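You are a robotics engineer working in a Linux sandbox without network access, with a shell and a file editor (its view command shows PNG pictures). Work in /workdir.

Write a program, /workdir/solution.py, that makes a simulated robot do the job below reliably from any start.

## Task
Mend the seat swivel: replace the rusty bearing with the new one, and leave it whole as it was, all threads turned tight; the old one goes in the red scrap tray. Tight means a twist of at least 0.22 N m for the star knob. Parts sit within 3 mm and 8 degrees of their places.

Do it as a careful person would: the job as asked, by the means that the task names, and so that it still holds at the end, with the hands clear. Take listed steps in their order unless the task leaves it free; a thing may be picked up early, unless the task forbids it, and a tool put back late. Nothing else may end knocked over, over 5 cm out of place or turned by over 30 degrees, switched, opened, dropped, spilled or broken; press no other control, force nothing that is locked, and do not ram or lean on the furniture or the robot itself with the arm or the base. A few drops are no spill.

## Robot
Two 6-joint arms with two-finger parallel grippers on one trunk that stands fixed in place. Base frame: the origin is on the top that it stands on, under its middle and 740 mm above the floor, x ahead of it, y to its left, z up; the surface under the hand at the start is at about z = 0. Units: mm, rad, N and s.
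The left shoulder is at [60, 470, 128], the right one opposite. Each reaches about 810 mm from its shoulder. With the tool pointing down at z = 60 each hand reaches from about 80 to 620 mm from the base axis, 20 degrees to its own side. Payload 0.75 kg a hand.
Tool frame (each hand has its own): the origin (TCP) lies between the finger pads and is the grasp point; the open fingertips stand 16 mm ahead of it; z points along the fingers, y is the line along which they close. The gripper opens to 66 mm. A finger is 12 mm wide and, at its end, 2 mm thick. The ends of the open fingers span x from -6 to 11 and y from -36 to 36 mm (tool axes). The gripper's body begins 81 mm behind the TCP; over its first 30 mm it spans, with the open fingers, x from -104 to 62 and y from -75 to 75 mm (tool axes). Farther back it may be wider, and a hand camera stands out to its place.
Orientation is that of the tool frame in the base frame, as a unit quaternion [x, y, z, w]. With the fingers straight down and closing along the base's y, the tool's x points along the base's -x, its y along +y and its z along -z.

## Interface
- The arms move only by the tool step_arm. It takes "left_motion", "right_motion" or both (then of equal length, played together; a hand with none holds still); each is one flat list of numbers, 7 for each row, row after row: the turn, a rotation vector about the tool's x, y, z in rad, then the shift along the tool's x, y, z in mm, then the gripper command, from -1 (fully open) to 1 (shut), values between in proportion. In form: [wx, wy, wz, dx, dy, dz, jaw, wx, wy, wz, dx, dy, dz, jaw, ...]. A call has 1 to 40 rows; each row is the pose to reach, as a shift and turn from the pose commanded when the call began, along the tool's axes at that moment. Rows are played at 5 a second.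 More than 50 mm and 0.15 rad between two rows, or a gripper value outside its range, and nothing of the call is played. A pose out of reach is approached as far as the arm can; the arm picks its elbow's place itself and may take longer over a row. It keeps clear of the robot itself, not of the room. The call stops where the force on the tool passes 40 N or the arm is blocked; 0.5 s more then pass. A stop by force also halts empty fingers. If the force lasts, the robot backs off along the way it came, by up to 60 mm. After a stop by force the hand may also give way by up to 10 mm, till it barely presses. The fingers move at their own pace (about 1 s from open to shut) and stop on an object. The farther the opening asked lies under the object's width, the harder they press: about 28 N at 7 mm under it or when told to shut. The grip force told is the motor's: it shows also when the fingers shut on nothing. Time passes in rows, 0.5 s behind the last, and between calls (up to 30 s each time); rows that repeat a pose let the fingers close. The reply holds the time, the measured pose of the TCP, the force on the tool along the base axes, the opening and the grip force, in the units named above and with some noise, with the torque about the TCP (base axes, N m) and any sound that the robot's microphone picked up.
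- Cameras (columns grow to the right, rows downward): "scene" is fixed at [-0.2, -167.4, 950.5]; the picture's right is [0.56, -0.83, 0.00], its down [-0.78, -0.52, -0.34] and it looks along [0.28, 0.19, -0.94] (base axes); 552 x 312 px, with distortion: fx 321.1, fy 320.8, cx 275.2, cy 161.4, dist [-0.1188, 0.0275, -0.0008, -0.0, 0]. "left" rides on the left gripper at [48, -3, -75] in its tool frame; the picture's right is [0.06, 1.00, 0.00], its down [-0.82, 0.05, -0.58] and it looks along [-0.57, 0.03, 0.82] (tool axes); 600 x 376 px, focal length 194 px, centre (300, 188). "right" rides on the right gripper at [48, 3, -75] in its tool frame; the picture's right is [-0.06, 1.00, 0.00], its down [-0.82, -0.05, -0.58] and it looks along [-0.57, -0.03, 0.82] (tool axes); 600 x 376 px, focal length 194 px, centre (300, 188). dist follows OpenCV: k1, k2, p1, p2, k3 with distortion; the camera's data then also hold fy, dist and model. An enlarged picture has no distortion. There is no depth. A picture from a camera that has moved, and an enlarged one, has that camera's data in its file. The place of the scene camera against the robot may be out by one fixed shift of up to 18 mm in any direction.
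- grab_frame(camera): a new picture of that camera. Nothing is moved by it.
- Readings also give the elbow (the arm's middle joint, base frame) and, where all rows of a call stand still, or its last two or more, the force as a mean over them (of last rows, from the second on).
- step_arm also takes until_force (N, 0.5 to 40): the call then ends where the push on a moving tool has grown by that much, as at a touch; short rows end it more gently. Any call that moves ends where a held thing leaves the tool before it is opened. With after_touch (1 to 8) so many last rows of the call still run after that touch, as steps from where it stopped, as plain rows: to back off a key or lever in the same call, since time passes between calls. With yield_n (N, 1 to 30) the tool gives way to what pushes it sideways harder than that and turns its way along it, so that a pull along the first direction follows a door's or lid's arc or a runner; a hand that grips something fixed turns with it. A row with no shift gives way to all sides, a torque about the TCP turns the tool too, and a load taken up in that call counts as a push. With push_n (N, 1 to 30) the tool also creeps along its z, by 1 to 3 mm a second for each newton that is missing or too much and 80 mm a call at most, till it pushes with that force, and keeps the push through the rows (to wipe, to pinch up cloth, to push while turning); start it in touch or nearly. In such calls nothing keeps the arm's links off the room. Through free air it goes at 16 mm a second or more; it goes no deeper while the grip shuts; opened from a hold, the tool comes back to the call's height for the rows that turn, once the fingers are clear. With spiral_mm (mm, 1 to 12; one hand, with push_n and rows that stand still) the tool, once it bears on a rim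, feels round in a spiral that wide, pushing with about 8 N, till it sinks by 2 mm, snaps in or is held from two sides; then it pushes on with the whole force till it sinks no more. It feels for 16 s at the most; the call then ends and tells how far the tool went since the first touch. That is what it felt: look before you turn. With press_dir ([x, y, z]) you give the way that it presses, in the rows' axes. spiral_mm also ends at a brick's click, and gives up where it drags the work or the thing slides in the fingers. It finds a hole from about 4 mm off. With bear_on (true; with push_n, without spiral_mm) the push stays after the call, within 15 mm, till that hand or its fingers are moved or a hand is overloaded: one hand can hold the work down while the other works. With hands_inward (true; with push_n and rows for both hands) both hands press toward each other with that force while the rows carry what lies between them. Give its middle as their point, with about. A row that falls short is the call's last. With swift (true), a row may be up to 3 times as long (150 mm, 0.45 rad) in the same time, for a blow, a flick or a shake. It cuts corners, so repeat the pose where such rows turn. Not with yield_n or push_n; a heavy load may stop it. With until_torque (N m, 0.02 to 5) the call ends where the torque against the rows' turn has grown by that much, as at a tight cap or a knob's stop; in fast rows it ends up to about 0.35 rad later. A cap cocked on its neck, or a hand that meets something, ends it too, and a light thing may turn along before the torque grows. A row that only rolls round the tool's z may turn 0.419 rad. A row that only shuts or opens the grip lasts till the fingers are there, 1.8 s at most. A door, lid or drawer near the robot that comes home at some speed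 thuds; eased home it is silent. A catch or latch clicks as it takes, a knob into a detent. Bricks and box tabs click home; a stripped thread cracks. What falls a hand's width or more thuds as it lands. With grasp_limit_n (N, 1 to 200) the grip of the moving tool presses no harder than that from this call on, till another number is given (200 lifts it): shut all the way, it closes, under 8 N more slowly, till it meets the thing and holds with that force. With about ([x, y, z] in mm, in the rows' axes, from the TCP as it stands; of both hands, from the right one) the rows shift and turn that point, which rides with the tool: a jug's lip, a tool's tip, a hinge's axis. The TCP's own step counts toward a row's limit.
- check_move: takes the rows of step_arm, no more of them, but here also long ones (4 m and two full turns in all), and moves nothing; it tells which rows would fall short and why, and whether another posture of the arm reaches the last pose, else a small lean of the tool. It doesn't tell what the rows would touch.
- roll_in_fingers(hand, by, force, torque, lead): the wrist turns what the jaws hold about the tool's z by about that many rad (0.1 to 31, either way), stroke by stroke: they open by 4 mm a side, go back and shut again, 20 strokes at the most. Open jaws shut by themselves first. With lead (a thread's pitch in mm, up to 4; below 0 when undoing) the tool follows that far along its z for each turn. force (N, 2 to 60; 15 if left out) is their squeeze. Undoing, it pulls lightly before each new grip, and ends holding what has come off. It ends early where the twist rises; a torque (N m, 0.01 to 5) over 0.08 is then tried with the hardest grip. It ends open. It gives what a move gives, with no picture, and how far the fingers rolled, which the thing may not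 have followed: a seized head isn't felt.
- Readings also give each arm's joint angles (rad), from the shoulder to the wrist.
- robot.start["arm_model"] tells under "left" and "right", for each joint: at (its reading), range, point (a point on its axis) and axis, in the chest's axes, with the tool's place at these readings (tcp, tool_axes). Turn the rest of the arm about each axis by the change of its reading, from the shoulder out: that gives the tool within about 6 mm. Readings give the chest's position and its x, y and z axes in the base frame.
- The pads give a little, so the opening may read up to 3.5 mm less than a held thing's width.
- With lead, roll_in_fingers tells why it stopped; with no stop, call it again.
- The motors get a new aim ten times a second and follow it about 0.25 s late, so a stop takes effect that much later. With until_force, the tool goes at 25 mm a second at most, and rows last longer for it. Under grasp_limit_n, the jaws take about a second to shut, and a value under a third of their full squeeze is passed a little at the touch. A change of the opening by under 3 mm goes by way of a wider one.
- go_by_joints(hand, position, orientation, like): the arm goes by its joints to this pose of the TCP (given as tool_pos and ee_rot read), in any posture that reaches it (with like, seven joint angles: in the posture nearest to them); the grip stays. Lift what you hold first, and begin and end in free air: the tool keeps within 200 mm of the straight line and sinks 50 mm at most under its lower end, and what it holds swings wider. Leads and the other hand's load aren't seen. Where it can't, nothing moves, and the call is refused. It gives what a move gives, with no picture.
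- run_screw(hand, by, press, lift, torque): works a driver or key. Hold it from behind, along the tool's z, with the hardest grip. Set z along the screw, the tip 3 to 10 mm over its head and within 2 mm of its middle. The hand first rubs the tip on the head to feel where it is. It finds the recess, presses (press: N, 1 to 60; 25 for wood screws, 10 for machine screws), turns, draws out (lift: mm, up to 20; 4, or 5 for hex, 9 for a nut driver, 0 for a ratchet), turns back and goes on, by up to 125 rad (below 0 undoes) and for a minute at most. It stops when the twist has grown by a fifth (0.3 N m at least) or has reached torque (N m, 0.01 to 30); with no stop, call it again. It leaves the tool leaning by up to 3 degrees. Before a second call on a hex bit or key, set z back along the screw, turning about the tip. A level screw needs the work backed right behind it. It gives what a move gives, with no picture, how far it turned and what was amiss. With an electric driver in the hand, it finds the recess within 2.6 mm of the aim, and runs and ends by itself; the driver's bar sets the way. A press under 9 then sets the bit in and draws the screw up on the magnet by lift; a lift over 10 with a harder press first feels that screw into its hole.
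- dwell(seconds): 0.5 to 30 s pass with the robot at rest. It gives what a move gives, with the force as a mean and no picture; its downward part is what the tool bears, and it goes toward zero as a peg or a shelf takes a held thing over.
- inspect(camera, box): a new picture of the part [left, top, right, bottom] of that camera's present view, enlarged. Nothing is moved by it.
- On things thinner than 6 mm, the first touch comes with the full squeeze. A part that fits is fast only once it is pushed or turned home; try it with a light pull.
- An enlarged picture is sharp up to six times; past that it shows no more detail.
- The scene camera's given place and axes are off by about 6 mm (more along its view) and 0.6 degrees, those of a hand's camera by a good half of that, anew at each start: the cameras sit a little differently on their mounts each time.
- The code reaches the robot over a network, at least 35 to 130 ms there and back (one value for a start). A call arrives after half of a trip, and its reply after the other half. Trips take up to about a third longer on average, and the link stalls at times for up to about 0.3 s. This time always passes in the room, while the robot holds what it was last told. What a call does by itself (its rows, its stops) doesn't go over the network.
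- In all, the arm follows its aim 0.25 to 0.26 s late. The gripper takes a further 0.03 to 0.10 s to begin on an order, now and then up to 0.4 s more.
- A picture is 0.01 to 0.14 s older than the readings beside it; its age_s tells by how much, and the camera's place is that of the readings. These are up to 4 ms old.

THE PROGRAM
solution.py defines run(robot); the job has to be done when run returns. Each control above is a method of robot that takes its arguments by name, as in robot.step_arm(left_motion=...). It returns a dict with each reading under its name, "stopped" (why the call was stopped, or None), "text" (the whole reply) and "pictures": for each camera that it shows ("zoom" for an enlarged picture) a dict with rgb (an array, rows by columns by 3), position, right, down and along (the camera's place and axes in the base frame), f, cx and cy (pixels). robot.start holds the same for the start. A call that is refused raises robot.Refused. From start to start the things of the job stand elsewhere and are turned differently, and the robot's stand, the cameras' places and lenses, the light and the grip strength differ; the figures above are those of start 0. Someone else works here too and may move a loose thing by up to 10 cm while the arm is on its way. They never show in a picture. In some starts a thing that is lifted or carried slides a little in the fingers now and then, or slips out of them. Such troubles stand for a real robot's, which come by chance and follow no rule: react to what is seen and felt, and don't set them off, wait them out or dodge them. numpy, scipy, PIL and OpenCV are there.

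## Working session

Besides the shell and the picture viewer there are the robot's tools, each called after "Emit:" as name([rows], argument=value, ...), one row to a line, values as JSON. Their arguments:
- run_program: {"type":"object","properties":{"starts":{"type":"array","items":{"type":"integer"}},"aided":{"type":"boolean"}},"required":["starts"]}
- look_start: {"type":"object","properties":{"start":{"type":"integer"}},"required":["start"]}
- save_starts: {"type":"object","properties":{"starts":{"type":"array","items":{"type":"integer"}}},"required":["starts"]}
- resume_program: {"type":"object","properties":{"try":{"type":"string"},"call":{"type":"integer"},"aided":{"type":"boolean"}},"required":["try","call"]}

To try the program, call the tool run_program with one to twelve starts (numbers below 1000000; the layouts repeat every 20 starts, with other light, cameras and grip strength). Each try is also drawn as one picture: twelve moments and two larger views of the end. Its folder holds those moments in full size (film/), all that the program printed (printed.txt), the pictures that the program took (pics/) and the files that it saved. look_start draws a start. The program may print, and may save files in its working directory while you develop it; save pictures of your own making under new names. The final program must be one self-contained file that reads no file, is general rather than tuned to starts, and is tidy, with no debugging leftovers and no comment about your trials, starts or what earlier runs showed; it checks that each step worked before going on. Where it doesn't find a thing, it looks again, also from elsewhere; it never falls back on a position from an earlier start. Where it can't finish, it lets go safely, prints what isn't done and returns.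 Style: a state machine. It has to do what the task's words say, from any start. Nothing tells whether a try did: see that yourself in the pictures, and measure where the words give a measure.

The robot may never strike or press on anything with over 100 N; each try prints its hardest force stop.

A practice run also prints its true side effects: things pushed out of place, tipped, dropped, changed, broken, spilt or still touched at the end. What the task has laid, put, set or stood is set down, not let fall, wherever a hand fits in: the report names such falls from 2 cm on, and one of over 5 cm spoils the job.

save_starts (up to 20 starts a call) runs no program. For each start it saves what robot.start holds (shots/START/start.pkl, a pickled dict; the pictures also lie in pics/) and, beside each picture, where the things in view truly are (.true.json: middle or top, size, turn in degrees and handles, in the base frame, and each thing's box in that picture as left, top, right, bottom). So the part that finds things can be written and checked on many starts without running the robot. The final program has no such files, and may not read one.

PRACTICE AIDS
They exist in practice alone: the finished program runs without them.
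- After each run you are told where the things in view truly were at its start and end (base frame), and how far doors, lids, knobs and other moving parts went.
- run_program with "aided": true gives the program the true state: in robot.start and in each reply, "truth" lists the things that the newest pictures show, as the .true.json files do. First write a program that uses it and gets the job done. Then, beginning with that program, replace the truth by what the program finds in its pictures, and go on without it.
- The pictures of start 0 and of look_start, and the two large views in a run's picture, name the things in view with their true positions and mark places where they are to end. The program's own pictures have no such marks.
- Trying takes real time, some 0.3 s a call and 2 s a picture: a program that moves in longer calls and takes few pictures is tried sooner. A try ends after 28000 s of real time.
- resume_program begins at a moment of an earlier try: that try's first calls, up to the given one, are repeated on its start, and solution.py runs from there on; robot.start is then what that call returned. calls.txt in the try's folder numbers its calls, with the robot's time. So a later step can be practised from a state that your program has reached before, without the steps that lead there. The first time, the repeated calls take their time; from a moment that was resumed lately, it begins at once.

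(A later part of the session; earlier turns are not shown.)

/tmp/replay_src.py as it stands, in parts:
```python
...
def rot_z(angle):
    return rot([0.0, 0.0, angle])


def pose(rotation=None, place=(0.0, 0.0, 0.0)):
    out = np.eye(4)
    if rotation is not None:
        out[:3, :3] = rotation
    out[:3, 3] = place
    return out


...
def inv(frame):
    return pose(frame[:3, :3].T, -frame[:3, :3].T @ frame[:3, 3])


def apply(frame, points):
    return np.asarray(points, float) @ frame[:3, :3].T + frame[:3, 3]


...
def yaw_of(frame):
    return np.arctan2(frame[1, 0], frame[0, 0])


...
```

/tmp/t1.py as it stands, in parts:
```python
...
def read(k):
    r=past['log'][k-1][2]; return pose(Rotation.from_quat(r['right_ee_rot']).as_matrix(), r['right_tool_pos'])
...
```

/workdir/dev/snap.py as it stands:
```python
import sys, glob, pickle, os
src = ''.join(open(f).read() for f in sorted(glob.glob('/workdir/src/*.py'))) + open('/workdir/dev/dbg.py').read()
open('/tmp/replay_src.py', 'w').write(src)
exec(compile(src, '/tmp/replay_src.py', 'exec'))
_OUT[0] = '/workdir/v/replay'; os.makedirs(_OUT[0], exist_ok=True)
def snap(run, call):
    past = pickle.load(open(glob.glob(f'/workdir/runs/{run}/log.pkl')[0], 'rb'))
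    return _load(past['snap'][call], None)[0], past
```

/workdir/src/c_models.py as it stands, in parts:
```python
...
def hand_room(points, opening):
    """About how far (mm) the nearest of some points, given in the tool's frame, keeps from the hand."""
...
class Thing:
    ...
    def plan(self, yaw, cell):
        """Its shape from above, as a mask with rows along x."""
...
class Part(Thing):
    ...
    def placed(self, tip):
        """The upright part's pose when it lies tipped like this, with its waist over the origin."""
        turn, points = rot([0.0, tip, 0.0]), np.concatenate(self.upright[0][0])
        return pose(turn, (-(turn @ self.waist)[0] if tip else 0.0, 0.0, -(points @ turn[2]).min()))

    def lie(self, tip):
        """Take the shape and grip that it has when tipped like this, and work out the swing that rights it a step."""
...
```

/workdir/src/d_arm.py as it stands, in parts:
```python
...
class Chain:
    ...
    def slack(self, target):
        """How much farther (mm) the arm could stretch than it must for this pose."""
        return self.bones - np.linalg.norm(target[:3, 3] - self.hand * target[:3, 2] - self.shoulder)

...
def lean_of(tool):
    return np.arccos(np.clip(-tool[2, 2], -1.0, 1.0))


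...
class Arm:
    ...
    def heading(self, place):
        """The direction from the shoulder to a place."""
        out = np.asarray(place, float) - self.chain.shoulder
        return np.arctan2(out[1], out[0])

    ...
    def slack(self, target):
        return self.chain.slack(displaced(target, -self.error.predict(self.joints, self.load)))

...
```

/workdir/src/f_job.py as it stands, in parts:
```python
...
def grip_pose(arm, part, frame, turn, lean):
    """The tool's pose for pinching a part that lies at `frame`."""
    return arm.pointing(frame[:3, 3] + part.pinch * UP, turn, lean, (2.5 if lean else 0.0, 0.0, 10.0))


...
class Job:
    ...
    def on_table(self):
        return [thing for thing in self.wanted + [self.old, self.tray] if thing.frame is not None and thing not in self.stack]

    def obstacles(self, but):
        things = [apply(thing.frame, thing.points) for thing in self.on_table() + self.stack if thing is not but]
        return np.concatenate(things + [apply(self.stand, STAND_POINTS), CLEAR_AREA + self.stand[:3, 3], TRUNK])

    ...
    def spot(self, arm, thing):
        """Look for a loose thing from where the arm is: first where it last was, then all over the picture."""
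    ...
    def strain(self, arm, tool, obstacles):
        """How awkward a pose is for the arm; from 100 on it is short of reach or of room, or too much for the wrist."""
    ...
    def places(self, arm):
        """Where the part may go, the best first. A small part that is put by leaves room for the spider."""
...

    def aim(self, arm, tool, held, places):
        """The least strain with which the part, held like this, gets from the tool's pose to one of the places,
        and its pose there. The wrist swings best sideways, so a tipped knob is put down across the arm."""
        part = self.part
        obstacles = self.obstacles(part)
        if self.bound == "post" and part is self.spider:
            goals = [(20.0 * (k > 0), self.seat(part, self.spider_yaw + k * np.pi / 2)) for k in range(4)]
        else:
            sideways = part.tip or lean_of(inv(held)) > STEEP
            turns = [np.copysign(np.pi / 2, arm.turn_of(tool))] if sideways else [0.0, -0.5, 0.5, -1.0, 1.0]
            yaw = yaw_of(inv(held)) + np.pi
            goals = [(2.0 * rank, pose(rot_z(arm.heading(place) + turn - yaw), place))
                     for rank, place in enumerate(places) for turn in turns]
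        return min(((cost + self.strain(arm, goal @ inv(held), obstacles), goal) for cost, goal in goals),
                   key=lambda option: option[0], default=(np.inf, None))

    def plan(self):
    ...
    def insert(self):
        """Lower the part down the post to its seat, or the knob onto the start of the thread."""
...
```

```bash
cd /workdir && grep -vE "lower|sight|see stand|pull|stroke|tighten|STATE (wind|grasp|screw|line_up|insert|carry|lift|lay)|settle|eased|knob \[" runs/020_start20/say.txt | grep -vE "rusty|spider|collar" | cut -c1-150 | sed 's/tint.*//' | head -170
```

```text
[168] plan new bearing upright strain 139.8 left (np.float64(0.7), np.float64(-1.58))
[168] NO PLAN
[168] STATE choose new bearing upright left t 227.4
[168] plan star knob upright strain inf left False
[168] NO PLAN
[168] STATE choose star knob upright left t 227.4
[168] plan star knob upright strain inf left False
[168] NO PLAN
[168] STATE choose star knob upright left t 227.4
[223]   see scrap tray 183/196=0.93 z 4.4 
[232] plan new bearing post strain 6.1 left (np.float64(0.25), np.float64(0.0))
[232] STATE approach new bearing post left t 320.0
[237]   see new bearing 158/307=0.51 z 12.4 
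[237]   see new bearing tip1.6 70/177=0.40 z -5.6 
[239]   see new bearing 299/307=0.97 z 6.3 
[242]   see new bearing 282/292=0.97 z 7.2 
[242]   see new bearing tip1.6 98/182=0.54 z -9.2 
[245] shut new bearing 51.6 [-0.1   1.26 -0.98]
[248]   see new bearing 242/256=0.95 z 34.7 
[248] held new bearing slide 0.5 z 1.1 tilt 0.051
[248] aim new bearing post 0.0 [332.44 -14.28  56.  ]
[252]   see new bearing 249/256=0.97 z 139.7 
[258]   see new bearing 248/251=0.99 z 125.7 
[275] inserted new bearing over rest -0.3 [ 0.04 -1.09]
[281]   see new bearing 317/348=0.91 z 56.0 
[281] seated new bearing [ 0.52 -0.59 56.  ] 27.555469629984145
[281] STATE choose new bearing post left t 378.3
[369] plan star knob post strain 19.5 right (np.float64(0.0), np.float64(-0.02))
[369] STATE approach star knob post right t 490.2
[373]   see star knob 188/198=0.95 z 1.3 
[375]   see star knob 190/203=0.94 z 0.4 
[382] shut star knob 39.6 [ 0.12 -0.48 -2.08]
[385]   see star knob 170/176=0.97 z 28.2 
[385] held star knob slide 0.5 z 1.9 tilt 0.01
[385] aim star knob post 21.9 [332.44 -14.28 109.5 ]
[389]   see star knob 152/173=0.88 z 121.9 
[394]   see star knob 163/175=0.93 z 126.4 
[395] held star knob slide 0.6 z 2.2 tilt 0.008
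[400] inserted star knob over rest 0.2 [0.34 1.01]
[411]   see star knob 242/286=0.85 z 116.3 
[415] shut star knob 39.6 [ 0.19 -0.43 -0.87]
[422]   see star knob 256/287=0.89 z 115.6 
[425] shut star knob 39.6 [-0.25  0.04 -2.98]
[432]   see star knob 248/285=0.87 z 114.2 
[435] shut star knob 39.6 [ 0.2   0.41 -0.93]
[442]   see star knob 252/288=0.88 z 113.6 
[446] shut star knob 39.6 [-0.05  0.32 -2.  ]
[453]   see star knob 252/286=0.88 z 112.7 
[456] shut star knob 39.6 [-0.83  0.17  0.26]
[463]   see star knob 253/286=0.88 z 111.8 
[467] shut star knob 39.6 [ 0.26  0.05 -2.9 ]
[474]   see star knob 257/285=0.90 z 110.7 
[478] shut star knob 39.6 [-0.05  0.11 -1.  ]
[479]   >> step_arm {'until_torque': 0.15} stopped in row 33 (right hand): the torque grew by the amount asked; the commanded pose is now the measured
[485] STATE choose star knob post right t 690.3
[485] STATE review star knob post right t 690.3
[490]   see star knob 215/226=0.95 z 111.1 
[491] STATE finish star knob post right t 695.1
[493] PRINT left to do: []
[493] PRINT real 516 cpu 31 sim 700.0 pics 75
```

```bash
cd /workdir && cat > /tmp/t5.py <<'E'
exec(open('dev/snap.py').read())
import builtins; P=builtins.print
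job,past=snap('020_start20',168)
part=job.part=job.new; job.bound='upright'; arm=job.arms[0]; tip=np.pi/2
P(job.stand[:3,3],[ (t.name,t.frame[:3,3]) for t in job.on_table()])
part.frame = pose(rot_z(arm.heading(part.frame[:3, 3]) + np.pi / 2), part.frame[:3, 3]); part.period = np.pi
part.righting=inv(part.placed(tip)); carried=part.frame@part.righting
obs=job.obstacles(part)
for lean in (-0.87,0.7):
  for turn in (np.pi/2,-np.pi/2):
    tool=grip_pose(arm,part,part.frame,turn,lean); held=inv(tool)@carried
    P('grip',lean,turn,job.strain(arm,tool,obs), lean_of(inv(held)))
    yaw = yaw_of(inv(held)) + np.pi
    if lean_of(inv(held))<1:
      for pl in job.places(arm):
        goal=pose(rot_z(arm.heading(pl)+turn-yaw),pl); t=goal@inv(held)
        P('   ',pl, round(job.strain(arm,t,obs)), round(hand_room(apply(inv(t),obs),66)), round(arm.slack(t)), (t[:3,3]-200*t[:3,2]).round())
E
python /tmp/t5.py
```

```text
[332.44 -14.28  -0.  ] [('new bearing', array([248.9 , 182.53,   7.55])), ('brass collar', array([ 326.17, -159.7 ,    1.81])), ('star knob', array([149.57,  20.01,   0.36])), ('scrap tray', array([ 311.3 , -287.33,    0.  ]))]
grip -0.87 1.5707963267948966 149.36086156345274 2.4407963267948967
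grip -0.87 -1.5707963267948966 273.5331579774654 0.7007963267948966
    [336. 280.   0.] 256 -36 235 [413. 392. 188.]
    [256. 320.   0.] 254 -35 314 [338. 428. 188.]
    [296. 300.   0.] 260 -37 275 [375. 410. 188.]
    [96. 80.  0.] 20 10 181 [231.  92. 188.]
    [156. -80.   0.] 236 -21 22 [289. -57. 188.]
    [336. 320.   0.] 257 -36 255 [401. 439. 188.]
    [336. 240.   0.] 169 -7 212 [423. 344. 188.]
    [116. -80.   0.] 40 10 27 [251. -66. 188.]
    [ 96. 240.   0.] 6 37 324 [230. 261. 188.]
    [ 96. 120.   0.] 6 19 218 [231. 134. 188.]
    [196. -80.   0.] 302 -37 14 [328. -47. 188.]
    [136.  80.   0.] 187 -13 175 [269. 106. 188.]
    [336. 140.   0.] 40 3 145 [440. 227. 188.]
    [296. 340.   0.] 240 -31 295 [361. 459. 188.]
    [ 96. -40.   0.] 6 14 67 [231. -30. 188.]
    [96. 40.  0.] 16 11 143 [231.  51. 188.]
grip 0.7 1.5707963267948966 6.335852532827882 0.8707963267948963
    [336. 280.   0.] 307 -53 226 [429. 415. 159.]
    [256. 320.   0.] 262 -38 303 [356. 450. 159.]
    [296. 300.   0.] 276 -43 266 [392. 433. 159.]
    [96. 80.  0.] 245 -32 172 [260.  95. 159.]
    [156. -80.   0.] 359 -61 15 [318. -52. 159.]
    [336. 320.   0.] 260 -37 246 [414. 464. 159.]
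    [336. 240.   0.] 299 -50 204 [441. 366. 159.]
    [116. -80.   0.] 347 -58 20 [279. -63. 159.]
    [ 96. 240.   0.] 6 21 312 [258. 265. 159.]
    [ 96. 120.   0.] 42 2 209 [259. 137. 159.]
    [196. -80.   0.] 393 -67 7 [355. -41. 159.]
    [136.  80.   0.] 215 -22 167 [297. 111. 159.]
    [336. 140.   0.] 267 -40 137 [462. 245. 159.]
    [296. 340.   0.] 241 -31 285 [375. 484. 159.]
    [ 96. -40.   0.] 274 -42 60 [260. -28. 159.]
    [96. 40.  0.] 297 -50 135 [260.  54. 159.]
grip 0.7 -1.5707963267948966 6.335852532827882 2.2707963267948963
```

```bash
cd /workdir && cat > /tmp/e4.py <<'E'
import sys; sys.path.insert(0,'dev'); from ed import *
sub(F, '''                     for rank, place in enumerate(places) for turn in turns]
''', '''                     for rank, place in enumerate(places) for turn in turns]
            if part.tip and self.bound == "table":
                goals = [(cost + 0.4 * min(self.righting_strain(arm, goal, obstacles), 150), goal) for cost, goal in goals]
''')
sub(F, '''    def aim(self, arm''', '''    def righting_strain(self, arm, frame, obstacles):
        """How awkward it would be to pick the tipped part up from this pose and swing it upright on the spot."""
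        part, turn = self.part, yaw_of(frame) - arm.heading(frame[:3, 3])
        tools = [grip_pose(arm, part, frame, turn + np.pi * (lean < 0), lean) for lean in part.leans[1:]]
        swing = frame @ inv(part.righting) @ inv(frame)
        return min(self.strain(arm, tool, obstacles) + self.strain(arm, swing @ tool, obstacles) for tool in tools)

    def aim(self, arm''')
E
python /tmp/e4.py; cat > /tmp/t6.py <<'E'
exec(open('dev/snap.py').read())
import builtins; P=builtins.print
job,past=snap('020_start20',369)
part=job.part=job.knob
for tip in part.falls:
  part.lie(tip)
  for pos in ((150,20),(260,100),(250,-130),(420,150),(200,300),(430,-150)):
    for yaw in np.arange(0,6.28,1.05):
        part.frame=pose(rot_z(yaw),(*pos,0)); job.bound='upright'; out=''
        _TXT.clear()
        if job.plan(): out='direct'
        else:
            job.bound='table'
            if job.plan():
                tool=part.frame@job.grip
                s,goal=job.aim(job.arm,tool,inv(job.grip),job.places(job.arm))
                part.frame=goal; job.bound='upright'
                out=f'moved to {goal[:2,3]} {s:.0f} '+('then ok' if job.plan() else 'THEN NONE')
            else: out='NONE'
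        P(round(tip,2),pos,round(yaw,1),out)
E
python /tmp/t6.py | awk '{print}' | grep -v direct | head -100
```

```text
0.96 (150, 20) 0.0 moved to [151.  20.] 66 THEN NONE
0.96 (150, 20) 3.2 moved to [151.  20.] 66 THEN NONE
0.96 (150, 20) 4.2 moved to [191. 120.] 70 then ok
0.96 (260, 100) 0.0 NONE
0.96 (260, 100) 4.2 moved to [231. 140.] 66 then ok
0.96 (260, 100) 5.2 moved to [231. 140.] 66 then ok
0.96 (250, -130) 0.0 moved to [ 211. -160.] 66 then ok
0.96 (250, -130) 1.0 moved to [ 211. -160.] 66 then ok
0.96 (250, -130) 2.1 moved to [ 211. -160.] 66 then ok
0.96 (420, 150) 0.0 moved to [331. 180.] 66 then ok
0.96 (420, 150) 1.0 NONE
0.96 (420, 150) 4.2 NONE
0.96 (420, 150) 5.2 moved to [331. 180.] 66 then ok
0.96 (200, 300) 1.0 moved to [191. 280.] 66 THEN NONE
0.96 (200, 300) 2.1 moved to [191. 280.] 66 THEN NONE
0.96 (430, -150) 0.0 NONE
0.96 (430, -150) 1.0 NONE
0.96 (430, -150) 2.1 NONE
0.96 (430, -150) 3.2 NONE
0.96 (430, -150) 5.2 NONE
1.57 (150, 20) 0.0 moved to [150.  20.] 66 THEN NONE
1.57 (150, 20) 1.0 moved to [150.  20.] 66 THEN NONE
1.57 (150, 20) 2.1 moved to [190. 120.] 55 THEN NONE
1.57 (150, 20) 3.2 moved to [190. 120.] 55 THEN NONE
1.57 (150, 20) 4.2 moved to [150.  20.] 66 THEN NONE
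1.57 (150, 20) 5.2 moved to [150.  20.] 66 THEN NONE
1.57 (260, 100) 0.0 NONE
1.57 (260, 100) 2.1 moved to [230. 140.] 51 THEN NONE
1.57 (260, 100) 3.2 NONE
1.57 (260, 100) 4.2 moved to [230. 140.] 51 THEN NONE
1.57 (260, 100) 5.2 moved to [270. 160.] 58 then ok
1.57 (250, -130) 0.0 NONE
1.57 (250, -130) 1.0 moved to [ 190. -260.] 65 THEN NONE
1.57 (250, -130) 2.1 NONE
1.57 (250, -130) 4.2 moved to [ 210. -160.] 66 THEN NONE
1.57 (250, -130) 5.2 NONE
1.57 (420, 150) 0.0 moved to [290. 220.] 59 THEN NONE
1.57 (420, 150) 1.0 NONE
1.57 (420, 150) 2.1 NONE
1.57 (420, 150) 3.2 moved to [290. 180.] 53 then ok
1.57 (420, 150) 4.2 NONE
1.57 (420, 150) 5.2 NONE
1.57 (200, 300) 0.0 moved to [210. 280.] 51 THEN NONE
1.57 (200, 300) 1.0 moved to [210. 280.] 51 THEN NONE
1.57 (200, 300) 2.1 moved to [210. 240.] 53 THEN NONE
1.57 (200, 300) 3.2 moved to [210. 200.] 59 THEN NONE
1.57 (200, 300) 5.2 moved to [210. 200.] 59 THEN NONE
1.57 (430, -150) 0.0 moved to [ 150. -220.] 63 THEN NONE
1.57 (430, -150) 1.0 NONE
1.57 (430, -150) 2.1 NONE
1.57 (430, -150) 3.2 NONE
1.57 (430, -150) 4.2 NONE
1.57 (430, -150) 5.2 NONE
3.14 (150, 20) 0.0 moved to [154. -60.] 66 THEN NONE
3.14 (150, 20) 1.0 moved to [154. -60.] 66 THEN NONE
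3.14 (150, 20) 2.1 moved to [194. 120.] 59 THEN NONE
3.14 (150, 20) 3.2 moved to [194. 120.] 59 THEN NONE
3.14 (150, 20) 4.2 moved to [154. -60.] 66 THEN NONE
3.14 (150, 20) 5.2 moved to [ 214. -160.] 74 THEN NONE
3.14 (260, 100) 0.0 NONE
3.14 (260, 100) 2.1 moved to [234. 140.] 51 THEN NONE
3.14 (260, 100) 3.2 NONE
3.14 (260, 100) 4.2 moved to [234. 140.] 51 THEN NONE
3.14 (260, 100) 5.2 moved to [274. 200.] 65 then ok
3.14 (250, -130) 0.0 NONE
3.14 (250, -130) 1.0 moved to [ 214. -160.] 66 THEN NONE
3.14 (250, -130) 2.1 NONE
3.14 (250, -130) 4.2 moved to [ 214. -160.] 66 THEN NONE
3.14 (250, -130) 5.2 NONE
3.14 (420, 150) 0.0 moved to [294. 220.] 59 THEN NONE
3.14 (420, 150) 1.0 NONE
3.14 (420, 150) 2.1 NONE
3.14 (420, 150) 3.2 moved to [254. 160.] 55 then ok
3.14 (420, 150) 4.2 NONE
3.14 (420, 150) 5.2 NONE
3.14 (200, 300) 0.0 moved to [194. 280.] 54 THEN NONE
3.14 (200, 300) 1.0 moved to [194. 280.] 54 THEN NONE
3.14 (200, 300) 2.1 NONE
3.14 (200, 300) 3.2 moved to [214. 200.] 61 THEN NONE
3.14 (200, 300) 5.2 NONE
3.14 (430, -150) 0.0 NONE
3.14 (430, -150) 1.0 NONE
3.14 (430, -150) 2.1 NONE
3.14 (430, -150) 3.2 NONE
3.14 (430, -150) 4.2 NONE
3.14 (430, -150) 5.2 NONE
```

```bash
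cd /workdir && wc -l src/* && cat src/f_job.py
```

```text
   81 src/a_geom.py
  227 src/b_fit.py
  201 src/c_models.py
  342 src/d_arm.py
  114 src/e_see.py
  702 src/f_job.py
 1667 total


# ---------------------------------------------------------------- the job

SAG = 22.0
ROLL = 2.8
PITCH = 1.25
TIGHT = 0.34
STEEP = 0.6
PATIENCE = 500
SETBACK = 20
LOOKOUTS = ((250, 170), (200, 20), (340, 260), (150, 200))


def level(frame):
    return pose(rot_z(yaw_of(frame)), frame[:3, 3])


def apart(frame, other):
    return np.linalg.norm(frame[:2, 3] - other[:2, 3])


def grip_pose(arm, part, frame, turn, lean):
    """The tool's pose for pinching a part that lies at `frame`."""
    return arm.pointing(frame[:3, 3] + part.pinch * UP, turn, lean, (2.5 if lean else 0.0, 0.0, 10.0))


def open_for(part):
    return min(part.width + (27.0 if part.width > 35 else 14.0), 66.0)


class Job:
    """The state machine. Each state is a method that does one step, checks it and returns the next state."""

    def __init__(self, robot):
        self.arms = [Arm(robot, side) for side in ("left", "right")]
        self.old = make_bearing("rusty bearing", ((0.38, 0.9), (0.3, 0.9)))
        self.new = make_bearing("new bearing", ((-0.2, 0.17), (-0.2, 0.25)))
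        self.spider, self.collar, self.knob, self.tray = make_spider(), make_collar(), make_knob(), make_tray()
        self.stack = [self.old, self.spider, self.collar, self.knob]
        self.wanted = [self.new] + self.stack[1:]
        self.stand = self.spider_yaw = None
        self.scrapped = self.tight = self.askew = False
        self.arm = self.part = self.grip = self.held = self.bound = self.goal = None
        self.patience, self.fumbles, self.strokes = PATIENCE, 0, 0
        self.blocked = []

    # ---- what is where

    def seat(self, part, yaw=0.0):
        return self.stand @ pose(rot_z(yaw), (0.0, 0.0, part.seat))

    def on_table(self):
        return [thing for thing in self.wanted + [self.old, self.tray] if thing.frame is not None and thing not in self.stack]

    def obstacles(self, but):
        things = [apply(thing.frame, thing.points) for thing in self.on_table() + self.stack if thing is not but]
        return np.concatenate(things + [apply(self.stand, STAND_POINTS), CLEAR_AREA + self.stand[:3, 3], TRUNK])

    def grounded(self, frame):
        """The pose of a loose part that lies at this place, on the table or on the stand."""
        across = np.abs(apply(inv(self.stand), frame[:3, 3])[:2])
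        ground = FOOT[:, 2].max() if across.max() < 45 else PLATE[:, 2].max() if (across < [60, 75]).all() else 0.0
        return lifted(frame, ground - frame[2, 3])

    def in_tray(self):
        return (np.abs(apply(inv(self.tray.frame), self.old.frame[:3, 3])) < [45, 35, 18]).all()

    def left_to_do(self):
        return (["the rusty bearing is not in the scrap tray"] * (not self.scrapped)
                + [f"the {part.name} is not on the post" for part in self.wanted if part not in self.stack]
                + ["the star knob is not tight"] * (not self.tight))

    # ---- looking

    def sight(self, arm, proof=0.75):
        """Correct the arm's readings by a picture of the stand; False if it doesn't show where it was.
        A surprising picture is believed only after the arm has had time to come to rest."""
        bodies = [apply(inv(self.stand) @ part.frame, body) for part in self.stack for body in part.bodies]
        for rested in (False, True):
            if rested:
                arm.note(arm.robot.dwell(seconds=3.0))
            fit = match_stand(arm.look(apply(self.stand, np.r_[PLATE, STUD]), 16), self.stand, bodies, proof)
            if fit is None:
                continue
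            surprise = np.linalg.norm((self.stand @ inv(fit.frame) @ inv(arm.mount) - arm.tool)[:3, 3])
            if surprise > 3 * arm.error.doubt(arm.joints, arm.load) + 3.0:
                say('SURPRISE', surprise, arm.error.doubt(arm.joints, arm.load))  # dev
                if not rested:
                    continue
                self.jog_stand(surprise)
            arm.learn(fit, self.stand)
            return True
        return False

    def regain_stand(self, arm, proof=0.75):
        """Bring the camera over the stand and sight it; if it isn't there, search for it anew."""
        for x, y in LOOKOUTS:
            out = unit((self.stand[:3, 3] - arm.chain.shoulder) * [1, 1, 0])
            self.travel(arm, arm.pointing(self.stand[:3, 3] - 45 * out + 185 * UP, lean=0.1))
            if self.sight(arm, proof):
                return
            self.travel(arm, arm.pointing(np.array([x, arm.sign * y, 260.0]), lean=0.14))
            picture = arm.look()
            fit = find_stand(picture)
            if fit.found:
                seen, yaw = picture.camera @ fit.frame, yaw_of(self.stand)
                moved = pose(rot_z(yaw + wrap(yaw_of(seen) - yaw, np.pi)), seen[:3, 3] * [1, 1, 0])
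                for part in self.stack:
                    part.frame = moved @ inv(self.stand) @ part.frame
                self.stand = moved
                self.jog_stand(8.0)
            proof = min(proof, 0.6)
        raise Trouble("the stand is not to be seen")

    def jog_stand(self, distance):
        """Allow for the stand having slid by about that much."""
        for arm in self.arms:
            arm.error.epoch += distance ** 2

    def look_at(self, arm, thing, guess, reach):
        steps = reach * np.r_[np.eye(3), -np.eye(3)]
        return arm.look(np.concatenate([apply(guess, thing.points) + step for step in steps]), 4)

    def check(self, arm, part, guess, reach, turn=0.12):
        """Look closely for a part on the post near the guessed pose, and note where it is."""
        above = self.stack[self.stack.index(part) + 1:] if part in self.stack else []
        hiding = [apply(other.frame, body) for other in above for body in other.bodies]
        if part is not self.knob:
            hiding += [apply(self.stand, STUD)] + [apply(self.stand, SHANK_END)] * (part is not self.collar)
        fit = match(self.look_at(arm, part, guess, reach), part, guess, reach, turn, hidden_by=hiding)
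        if fit is not None:
            part.frame = level(fit.frame)
        return fit is not None

    def recognise(self, arm, thing, guess):
        """Look closely for a loose thing near the guessed pose, in each way that it may lie, and note the likeliest."""
        picture, best = self.look_at(arm, thing, guess, 14), -np.inf
        for form in thing.forms():
            if best > 0.9:
                break
            if form.tip:
                fit = match(picture, form, self.grounded(guess), 12, form.period / 2, 0.06, depth=2.0)
            else:
                fit = match(picture, form, guess, 12, form.period / 2 if thing.fallen or thing is self.knob else 0.2)
            if fit is None:
                continue
            height = abs((fit.frame - self.grounded(fit.frame))[2, 3])
            if fit.share - 0.01 * height > best and not (form.tip and height > 5 + arm.error.doubt(arm.joints, arm.load)):
                best, thing.frame = fit.share - 0.01 * height, level(fit.frame)
                if thing is self.tray:
                    thing.frame[2, 3] = 0.0
                else:
                    thing.lie(form.tip)
        return best > -np.inf

    def spot(self, arm, thing):
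        """Look for a loose thing from where the arm is: first where it last was, then all over the picture."""
        if thing.frame is not None and self.recognise(arm, thing, thing.frame):
            return True
        picture, tried = arm.look(), []
        for guess in (guess for form in thing.forms() for guess in candidates(picture, form, 2 if form.tip else 3)):
            if apart(guess, self.stand) > 35 and all(apart(guess, other) > 10 for other in tried):
                tried.append(guess)
                if self.recognise(arm, thing, self.grounded(guess)):
                    return True
        return False

    def seek(self, thing):
        """Look for a thing on the table, from more and more places."""
        if any(self.spot(arm, thing) for arm in self.arms):
            return
        nearer = thing.frame is not None and thing.frame[1, 3] < 0
        for x, y in LOOKOUTS:
            for arm in self.arms[::-1] if nearer else self.arms:
                self.travel(arm, arm.pointing(np.array([x, arm.sign * y, 200.0]), lean=0.14))
                if self.spot(arm, thing):
                    return
        raise Trouble(f"the {thing.name} is not to be seen")

    def hold(self, frame):
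        """Note that the part in the fingers is at this pose."""
        self.held = inv(self.arm.tool) @ frame
        self.arm.carried = [apply(self.held, body) for body in self.part.bodies]

    def check_load(self):
        """See how the part lies in the fingers."""
        arm, part = self.arm, self.part
        if not self.gripping():
            raise Trouble(f"the {part.name} is no longer in the fingers")
        guess = arm.tool @ self.held
        picture = arm.look(apply(guess, part.points), 30, load=False)
        for reach, turn, tilt in ((5, 0.1, 0.08), (14, 0.4, 0.25)):
            fit = match(picture, part, guess, reach, turn, tilt)
            if fit is not None:
                return self.hold(fit.frame)
        raise Trouble(f"the {part.name} has shifted in the fingers")

    def well_held(self):
        """Whether the part still lies in the fingers much as it was gripped. The knob must turn on the wrist's axis."""
        moved = self.grip @ self.held
        slide, tilt = np.linalg.norm(moved[:2, 3] + self.part.pinch * moved[:2, 2]), np.linalg.norm(moved[:2, 2])
        say('held', self.part.name, 'slide', round(slide, 1), 'z', round(moved[2, 3], 1), 'tilt', round(tilt, 3))  # dev
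        if self.part is self.knob:
            return slide < 3.0 and tilt < 0.07 and -8.0 < moved[2, 3]
        return slide < 7.0 and tilt < 0.2 and self.part.pinch - self.part.height - 3.0 < moved[2, 3]

    def gripping(self):
        return -5.0 < self.arm.opening - self.part.width < 3.0

    # ---- moving about

    def clear_height(self, arm):
        """The TCP's height at which the hand and its load pass over the stand."""
        top = max([POST_TOP] + [part.frame[2, 3] + part.height for part in self.stack])
        return top + 9.0 + arm.hang()

    def travel(self, arm, target):
        """Go up, across and down to the target, with the other arm out of the way."""
        for other in self.arms:
            if other is not arm and not other.parked:
                self.park(other)
        self.cross(arm, target)

    def cross(self, arm, target):
        line = np.linspace(arm.tool[:2, 3], target[:2, 3], 20)
        near = np.linalg.norm(line - self.stand[:2, 3], axis=1).min() < 160
        height = self.clear_height(arm) if near else 60.0 + arm.hang()
        if apart(arm.tool, target) > 12:
            arm.rise(height)
            if abs(arm.rolled) > 1.5 and lean_of(arm.tool) < STEEP:
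                arm.roll(-arm.rolled)
            arm.go(lifted(target, max(height + SAG - target[2, 3], 0.0)))
        arm.glide(arm.toward(target), 16.0)

    def park(self, arm):
        self.cross(arm, arm.pointing(np.array([220.0, arm.sign * 310.0, 240.0])))
        arm.parked = True

    def let_go(self):
        arm, part = self.arm, self.part
        part.frame = level(arm.tool @ self.held)
        arm.set_jaw(open_for(part))
        self.held, arm.carried, arm.load = None, [], 0.0

    # ---- planning

    def strain(self, arm, tool, obstacles):
        """How awkward a pose is for the arm; from 100 on it is short of reach or of room, or too much for the wrist."""
        out, turn, lean = apart(tool, self.stand), arm.turn_of(tool), lean_of(tool)
        slack = min(arm.slack(tool), arm.slack(lifted(tool, (POST_TOP + 32 if out < 160 else 90) - tool[2, 3])))
        room = hand_room(apply(inv(tool), obstacles), open_for(self.part)) if out > 20 else np.inf
        cramped = 220 - np.linalg.norm((tool[:3, 3] - arm.chain.shoulder)[:2])
        wrung = abs(turn) > 2.3 or lean > 0.92 or lean > STEEP and abs(np.cos(turn)) > 0.6
        return (4 * abs(turn) + 0.8 * max(45 - slack, 0) + 3 * max(14 - room, 0) + 0.5 * max(cramped, 0)
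                + 100 * (slack < 2 or room < 1 or wrung))

    def free_spots(self, arm, part, taken):
        """Places on the table, away from the points taken, where a part can wait; the handiest first."""
        spots = np.array([(x, y) for x in range(int(part.radius) + 70, 341, 20) for y in range(-340, 341, 20)], float)
        gaps = cKDTree(taken[:, :2]).query(spots)[0] - part.radius
        slack = np.array([arm.chain.slack(pose(DOWN, (*spot, 40.0))) for spot in spots])
        out, way, reach = (np.linalg.norm(spots - place[:2], axis=1)
                           for place in (self.stand[:3, 3], part.frame[:3, 3], arm.chain.shoulder))
        cost = 0.6 * out + 0.4 * way + 0.4 * reach + 6 * np.maximum(45 - gaps, 0) + 3 * np.maximum(185 - out, 0)
        chosen = []
        for k in np.argsort(cost):
            if gaps[k] > 12 and slack[k] > 10 and reach[k] > 230 and all(np.abs(spots[k] - other[:2]).max() > 30 for other in chosen):
                chosen.append(np.r_[spots[k], 0.0])
        return chosen[:16]

    def places(self, arm):
        """Where the part may go, the best first. A small part that is put by leaves room for the spider."""
        if self.bound == "post":
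            return [self.seat(self.part)[:3, 3]]
        if self.bound == "tray":
            return [np.r_[self.tray.frame[:2, 3], TRAY_FLOOR]]
        taken = np.concatenate([self.obstacles(self.part)] + self.blocked)
        if self.old in self.stack and self.spider in self.stack and self.part is not self.spider:
            for spot in self.free_spots(arm, self.spider, taken)[:1]:
                taken = np.concatenate([taken] + [spot + ring(share * self.spider.radius, 0) for share in (0.3, 0.65, 1)])
        return self.free_spots(arm, self.part, taken)

    def righting_strain(self, arm, frame, obstacles):
        """How awkward it would be to pick the tipped part up from this pose and swing it upright on the spot."""
        part, turn = self.part, yaw_of(frame) - arm.heading(frame[:3, 3])
        tools = [grip_pose(arm, part, frame, turn + np.pi * (lean < 0), lean) for lean in part.leans[1:]]
        swing = frame @ inv(part.righting) @ inv(frame)
        return min(self.strain(arm, tool, obstacles) + self.strain(arm, swing @ tool, obstacles) for tool in tools)

    def aim(self, arm, tool, held, places):
        """The least strain with which the part, held like this, gets from the tool's pose to one of the places,
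        and its pose there. The wrist swings best sideways, so a tipped knob is put down across the arm."""
        part = self.part
        obstacles = self.obstacles(part)
        if self.bound == "post" and part is self.spider:
            goals = [(20.0 * (k > 0), self.seat(part, self.spider_yaw + k * np.pi / 2)) for k in range(4)]
< truncated lines 306-376 >
...t(self.arm)
        return self.choose

    def choose(self):
        """Work out the next move from what is on the post."""
        if self.patience < 0:
            return self.finish
        if self.spider_yaw is None:
            return self.find_things
        if self.askew or self.stack != self.wanted[:len(self.stack)]:
            self.part, self.bound = self.stack[-1], "tray" if self.stack[-1] is self.old else "table"
        elif not self.scrapped:
            self.part, self.bound = self.old, "tray"
        elif self.stack != self.wanted:
            self.part, self.bound = self.wanted[len(self.stack)], "post"
        elif not self.tight:
            self.part, self.bound = self.knob, "post"
        else:
            return self.review
        if self.part.tip:
            self.bound = "upright"
        if not self.plan():
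            self.bound = "table"
            if not self.plan():
                raise Trouble(f"no hand can get at the {self.part.name}")
        return self.approach

    def approach(self):
        """Bring the open hand over the part in two steps, looking at it after each."""
        arm, part = self.arm, self.part
        arm.set_jaw(open_for(part))
        mounted = part in self.stack
        tool = part.frame @ self.grip
        for gap in (max(self.clear_height(arm) - tool[2, 3], 30.0) if mounted else 75.0 - 25 * lean_of(tool), 20.0):
            expected, tip = part.frame, part.tip
            self.travel(arm, lifted(expected @ self.grip, gap))
            if mounted:
                if not self.sight(arm) or not self.check(arm, part, expected, 5, part.period / 2):
                    raise Trouble(f"the {part.name} is not to be seen on the post")
                if part is self.knob:
                    return self.wind
            else:
                if not self.spot(arm, part):
                    self.seek(part)
                    return self.choose
                moved = inv(expected) @ part.frame
                odd = wrap(yaw_of(moved), part.period) if part.period else 0.0
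                if apart(part.frame, expected) > 25 or abs(odd) > 0.3 or part.tip != tip:
                    return self.choose
                part.frame = pose(expected[:3, :3] @ rot_z(odd), part.frame[:3, 3])
        return self.grasp

    def grasp(self):
        """Come down on the part and shut the fingers."""
        arm, part = self.arm, self.part
        arm.settle(part.frame @ self.grip, 0.8, 1.3)
        arm.set_jaw(0.0)
        say('shut', part.name, arm.opening, (inv(arm.tool) @ part.frame @ self.grip)[:3, 3])  # dev
        if not self.gripping():
            raise Trouble(f"the fingers have missed the {part.name}")
        self.hold(part.frame)
        if part in self.stack:
            self.jog_stand(0.5)
            if part is self.knob:
                return self.screw if self.bound == "post" else self.unscrew
        return self.lift

    def wind(self):
        """Turn the open hand back to where a stroke begins, with the fingers square to the knob's lobes."""
        arm, knob = self.arm, self.knob
        self.strokes += 1
        if self.strokes > 16:
            raise Trouble("the star knob turns without end")
        way = 1 if self.bound == "post" else -1
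        roll = -way * ROLL - arm.rolled
        arm.roll(roll + way * (way * (yaw_of(arm.tool) + np.pi - roll - yaw_of(knob.frame)) % knob.period))
        if not self.sight(arm) or not self.check(arm, knob, knob.frame, 4, 0.2):
            raise Trouble("the star knob is not to be seen on the post")
        heading = yaw_of(arm.tool) + np.pi
        heading += wrap(yaw_of(knob.frame) - heading, knob.period)
        self.grip = inv(knob.frame) @ grip_pose(arm, knob, knob.frame, heading - arm.heading(knob.frame[:3, 3]), 0.0)
        say('knob', (inv(self.stand) @ knob.frame)[:3, 3], np.degrees(yaw_of(knob.frame)))  # dev
        return self.grasp

    def comes_off(self):
        """Pull at the held knob, a little harder than the joints' friction; True if it rises."""
        arm = self.arm
        command, z = arm.command, arm.tool[2, 3]
        for _ in range(10):
            before = arm.tool[2, 3]
            arm.glide(lifted(arm.command, 2.5))
            say('  pull', round(arm.tool[2, 3] - z, 1), round(arm.push, 1))  # dev
            if arm.push < (-18 if arm.tool[2, 3] < before + 0.6 else -24):
                break
            if arm.tool[2, 3] > z + 3:
                return True
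        arm.glide(command, 5.0)
        return False

    def unscrew(self):
        """One stroke anticlockwise."""
        arm = self.arm
        self.tight = False
        if self.strokes == 1:
            arm.roll(-0.24, 0.06)
        angle = -ROLL - arm.rolled
        arm.roll(angle, sink=PITCH * angle / (2 * np.pi))
        if self.knob.frame[2, 3] > THREAD_START - 2.5 and self.comes_off():
            return self.lift
        self.let_go()
        return self.wind

    def lift(self):
        """Lift the part straight off the post or the table."""
        arm, part = self.arm, self.part
        mounted = part in self.stack
        if mounted:
            self.stack.remove(part)
        self.askew, self.strokes, self.fumbles, arm.load = False, 0, 0, part.load
        arm.rise(self.clear_height(arm) if mounted else arm.tool[2, 3] + 25)
        self.check_load()
        if self.bound == "upright":
            arm.rise(arm.tool[2, 3] + 30)
            self.held, self.bound = self.held @ part.righting, "table"
            part.lie(part.next_tip)
        return self.carry

    def carry(self):
        """Take the part over to where it is bound."""
        arm, part = self.arm, self.part
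        if self.fumbles > 2 or self.patience < 0 or self.bound == "post" and not self.well_held():
            self.bound = "table"
        strain, self.goal = self.aim(arm, arm.tool, self.held, self.places(arm))
        say('aim', part.name, self.bound, round(strain, 1), self.goal is not None and self.goal[:3, 3])  # dev
        if strain >= 100:
            if self.bound == "table":
                raise Trouble(f"there is no room for the {part.name}")
            self.bound = "table"
            return self.carry
        gap = POST_TOP + 14 - part.seat if self.bound == "post" else 90.0
        self.travel(arm, lifted(self.goal, gap) @ inv(self.held))
        if self.fumbles <= 2:
            self.check_load()
        if self.bound == "post":
            return self.line_up
        if self.bound == "tray":
            if not self.spot(arm, self.tray):
                self.seek(self.tray)
                return self.carry
            if apart(self.tray.frame, self.goal) > 10:
                return self.carry
        return self.lay

    def lay(self):
        """Set the part down on the table or in the tray, and see that it lies there."""
        arm, part = self.arm, self.part
        tool = self.goal @ inv(self.held)
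        tool = lifted(tool, max(self.goal[2, 3] - apply(tool, HAND_CORNERS)[:, 2].min(), 0.0))
        z = tool[2, 3]
        arm.glide(arm.toward(lifted(tool, 16.0)), 12.0)
        arm.lower(tool, [z], z - 12)
        if self.fumbles <= 2 and arm.tool[2, 3] > z + 5:
            self.check_load()
            if arm.tool[2, 3] - arm.hang() > self.goal[2, 3] + 6:
                raise Trouble(f"the {part.name} does not get down")
        arm.ease()
        self.let_go()
        arm.rise(arm.tool[2, 3] + 50)
        if not self.spot(arm, part):
            raise Trouble(f"the {part.name} does not lie where it was put")
        if part is self.old:
            self.scrapped = self.in_tray()
        return self.choose

    def line_up(self):
        """Bring the part's bore exactly over the post."""
        arm, part = self.arm, self.part
        if part is self.knob:
            arm.roll(-ROLL - arm.rolled)
            self.goal = pose(rot_z(yaw_of(arm.tool @ self.held)), self.goal[:3, 3])
        for _ in range(4):
            if not self.sight(arm):
                raise Trouble("the stand is not where it was")
            above = lifted(self.goal, POST_TOP + 5 - part.seat) @ inv(self.held)
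            if apart(above, arm.tool) < 0.8 and abs((above - arm.tool)[2, 3]) < 3:
                break
            arm.settle(above, 0.5, 2.0)
            self.check_load()
        return self.insert if part is not self.knob or self.well_held() else self.carry

    def insert(self):
        """Lower the part down the post to its seat, or the knob onto the start of the thread."""
        arm, part = self.arm, self.part
        line = self.goal @ inv(self.held)
        entry = line[2, 3] + part.entry - part.seat
        rest = THREAD_START if part is self.knob else part.seat
        depth = line[2, 3] + rest - part.seat
        self.jog_stand(0.5)
        arm.lower(line, [entry, depth], depth - 7, entry - 2)
        if abs(arm.tool[2, 3] - depth) > 1.2:
            self.check_load()
        part.frame = level(arm.tool @ self.held)
        say('inserted', part.name, 'over rest', round(part.frame[2, 3] - rest, 1), (arm.tool - line)[:2, 3])  # dev
        if not self.gripping() or part.frame[2, 3] > rest + 1.8:
            raise Trouble(f"the {part.name} does not go down the post")
        self.stack.append(part)
        if part is self.knob:
            return self.screw
        arm.ease()
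        self.let_go()
        arm.rise(arm.tool[2, 3] + 25)
        if not self.sight(arm) or not self.check(arm, part, self.goal, 4) or abs(part.frame[2, 3] - part.seat) > 2.5:
            raise Trouble(f"the {part.name} does not sit in its place")
        say('seated', part.name, (inv(self.stand) @ part.frame)[:3, 3], np.degrees(yaw_of(inv(self.stand) @ part.frame)))  # dev
        return self.choose

    def screw(self):
        """One stroke clockwise, slowly near the end; near the start a pull tells whether the thread has caught."""
        arm, knob = self.arm, self.knob
        z = knob.frame[2, 3]
        starting, ending = z > THREAD_START - 1.0, z < knob.seat + 2.8
        if starting and self.strokes:
            arm.glide(lifted(arm.command, -4.0))
        angle = ROLL - arm.rolled
        if arm.roll(angle, 0.07 if ending else 0.25, PITCH * angle / (2 * np.pi), until_torque=0.15):
            if ending:
                return self.tighten
            self.askew = True
            raise Trouble("the star knob jams")
        say('stroke', round(arm.tool[2, 3], 1), round(arm.push, 1), round(arm.twist, 2))  # dev
        if starting:
            arm.ease()
            if self.comes_off():
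                self.stack.remove(knob)
                raise Trouble("the thread has not caught")
        self.let_go()
        return self.wind

    def tighten(self):
        """Turn on in small steps until the twist is well over what counts as tight."""
        arm = self.arm
        for _ in range(30):
            say('  tighten', round(arm.rolled, 3), round(arm.twist, 3), round(rotvec(inv(arm.read) @ arm.command)[2], 3))  # dev
            if arm.twist >= TIGHT or arm.rolled > ROLL + 0.1:
                break
            arm.roll(0.03)
        self.tight = arm.twist >= TIGHT
        self.let_go()
        return self.choose if self.tight else self.wind

    def review(self):
        """Look the finished swivel over."""
        arm = self.arm
        arm.rise(self.clear_height(arm))
        self.regain_stand(arm)
        for part in (self.knob, self.spider):
            if not self.check(arm, part, part.frame, 4) or abs(part.frame[2, 3] - part.seat) > 2.5:
                raise Trouble(f"the {part.name} does not sit in its place")
            say('final', part.name, (inv(self.stand) @ part.frame)[:3, 3], np.degrees(yaw_of(inv(self.stand) @ part.frame)))  # dev
        return self.finish

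    def finish(self):
        """Set down what may still be held, and take the hands away."""
        if self.held is not None:
            self.arm.lower(self.arm.tool, [0.0], 0.0)
            self.let_go()
        for arm in self.arms:
            if not arm.parked and self.stand is not None:
                self.park(arm)

    def recover(self):
        """After a setback: try again with what is still in the fingers, or else get the hand clear."""
        arm, part = self.arm, self.part
        if self.stand is None:
            return self.survey
        if part is None:
            return self.choose
        if self.held is not None and self.gripping() and part not in self.stack:
            self.fumbles += 1
            if self.bound == "table" and self.goal is not None and apart(arm.tool, self.goal) < 30:
                self.blocked.append(apply(self.goal, part.points))
            arm.rise(self.clear_height(arm) if apart(arm.tool, self.stand) < 160 else 50 + arm.hang())
            return self.carry
        if self.held is not None:
            self.let_go()
        arm.set_jaw(open_for(part))
        arm.rise(self.clear_height(arm))
        return self.take_stock

    def take_stock(self):
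        """See where the part last handled is now: on the table below the hand, on the post, or elsewhere."""
        arm, part = self.arm, self.part
        if part in self.stack:
            self.stack.remove(part)
        part.frame = lying = pose(part.frame[:3, :3], part.frame[:3, 3] * [1, 1, 0])
        part.fallen = True
        if apart(lying, self.stand) < 60 or not self.spot(arm, part):
            self.regain_stand(arm, 0.6)
            part.lie(0.0)
            for z in np.arange(part.seat + 3, part.entry + 5, 9.0):
                guess = pose(lying[:3, :3], self.stand[:3, 3] + z * UP)
                if self.check(arm, part, guess, 6, part.period / 2) and apart(part.frame, self.stand) < 5:
                    self.stack.append(part)
                    self.askew |= part is not self.knob and part.frame[2, 3] > part.seat + 2.5
                    return self.choose
            part.frame = lying
            self.seek(part)
        self.askew = False
        if part is self.old:
            self.scrapped = self.in_tray()
        return self.choose

    def step(self, state, refusal):
        """Run one state and return the next. Patience wears with each state, and faster with each setback:
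        when it is used up the job is wound up, and when that fails too it is left."""
        self.patience -= 1
        try:
            state = state()
        except (Trouble, refusal) as trouble:
            print(f"Setback: {trouble}")
            self.patience -= SETBACK
            state = self.recover
        if state is None or self.patience < -6 * SETBACK:
            return None
        return self.finish if self.patience < -3 * SETBACK else state


def run(robot):
    job = Job(robot)
    state = job.survey
    while state is not None:
        enter(job, state)  # dev
        state = job.step(state, robot.Refused)
    undone = job.left_to_do()
    print("Not done: " + "; ".join(undone) if undone else "The swivel is mended.")
```

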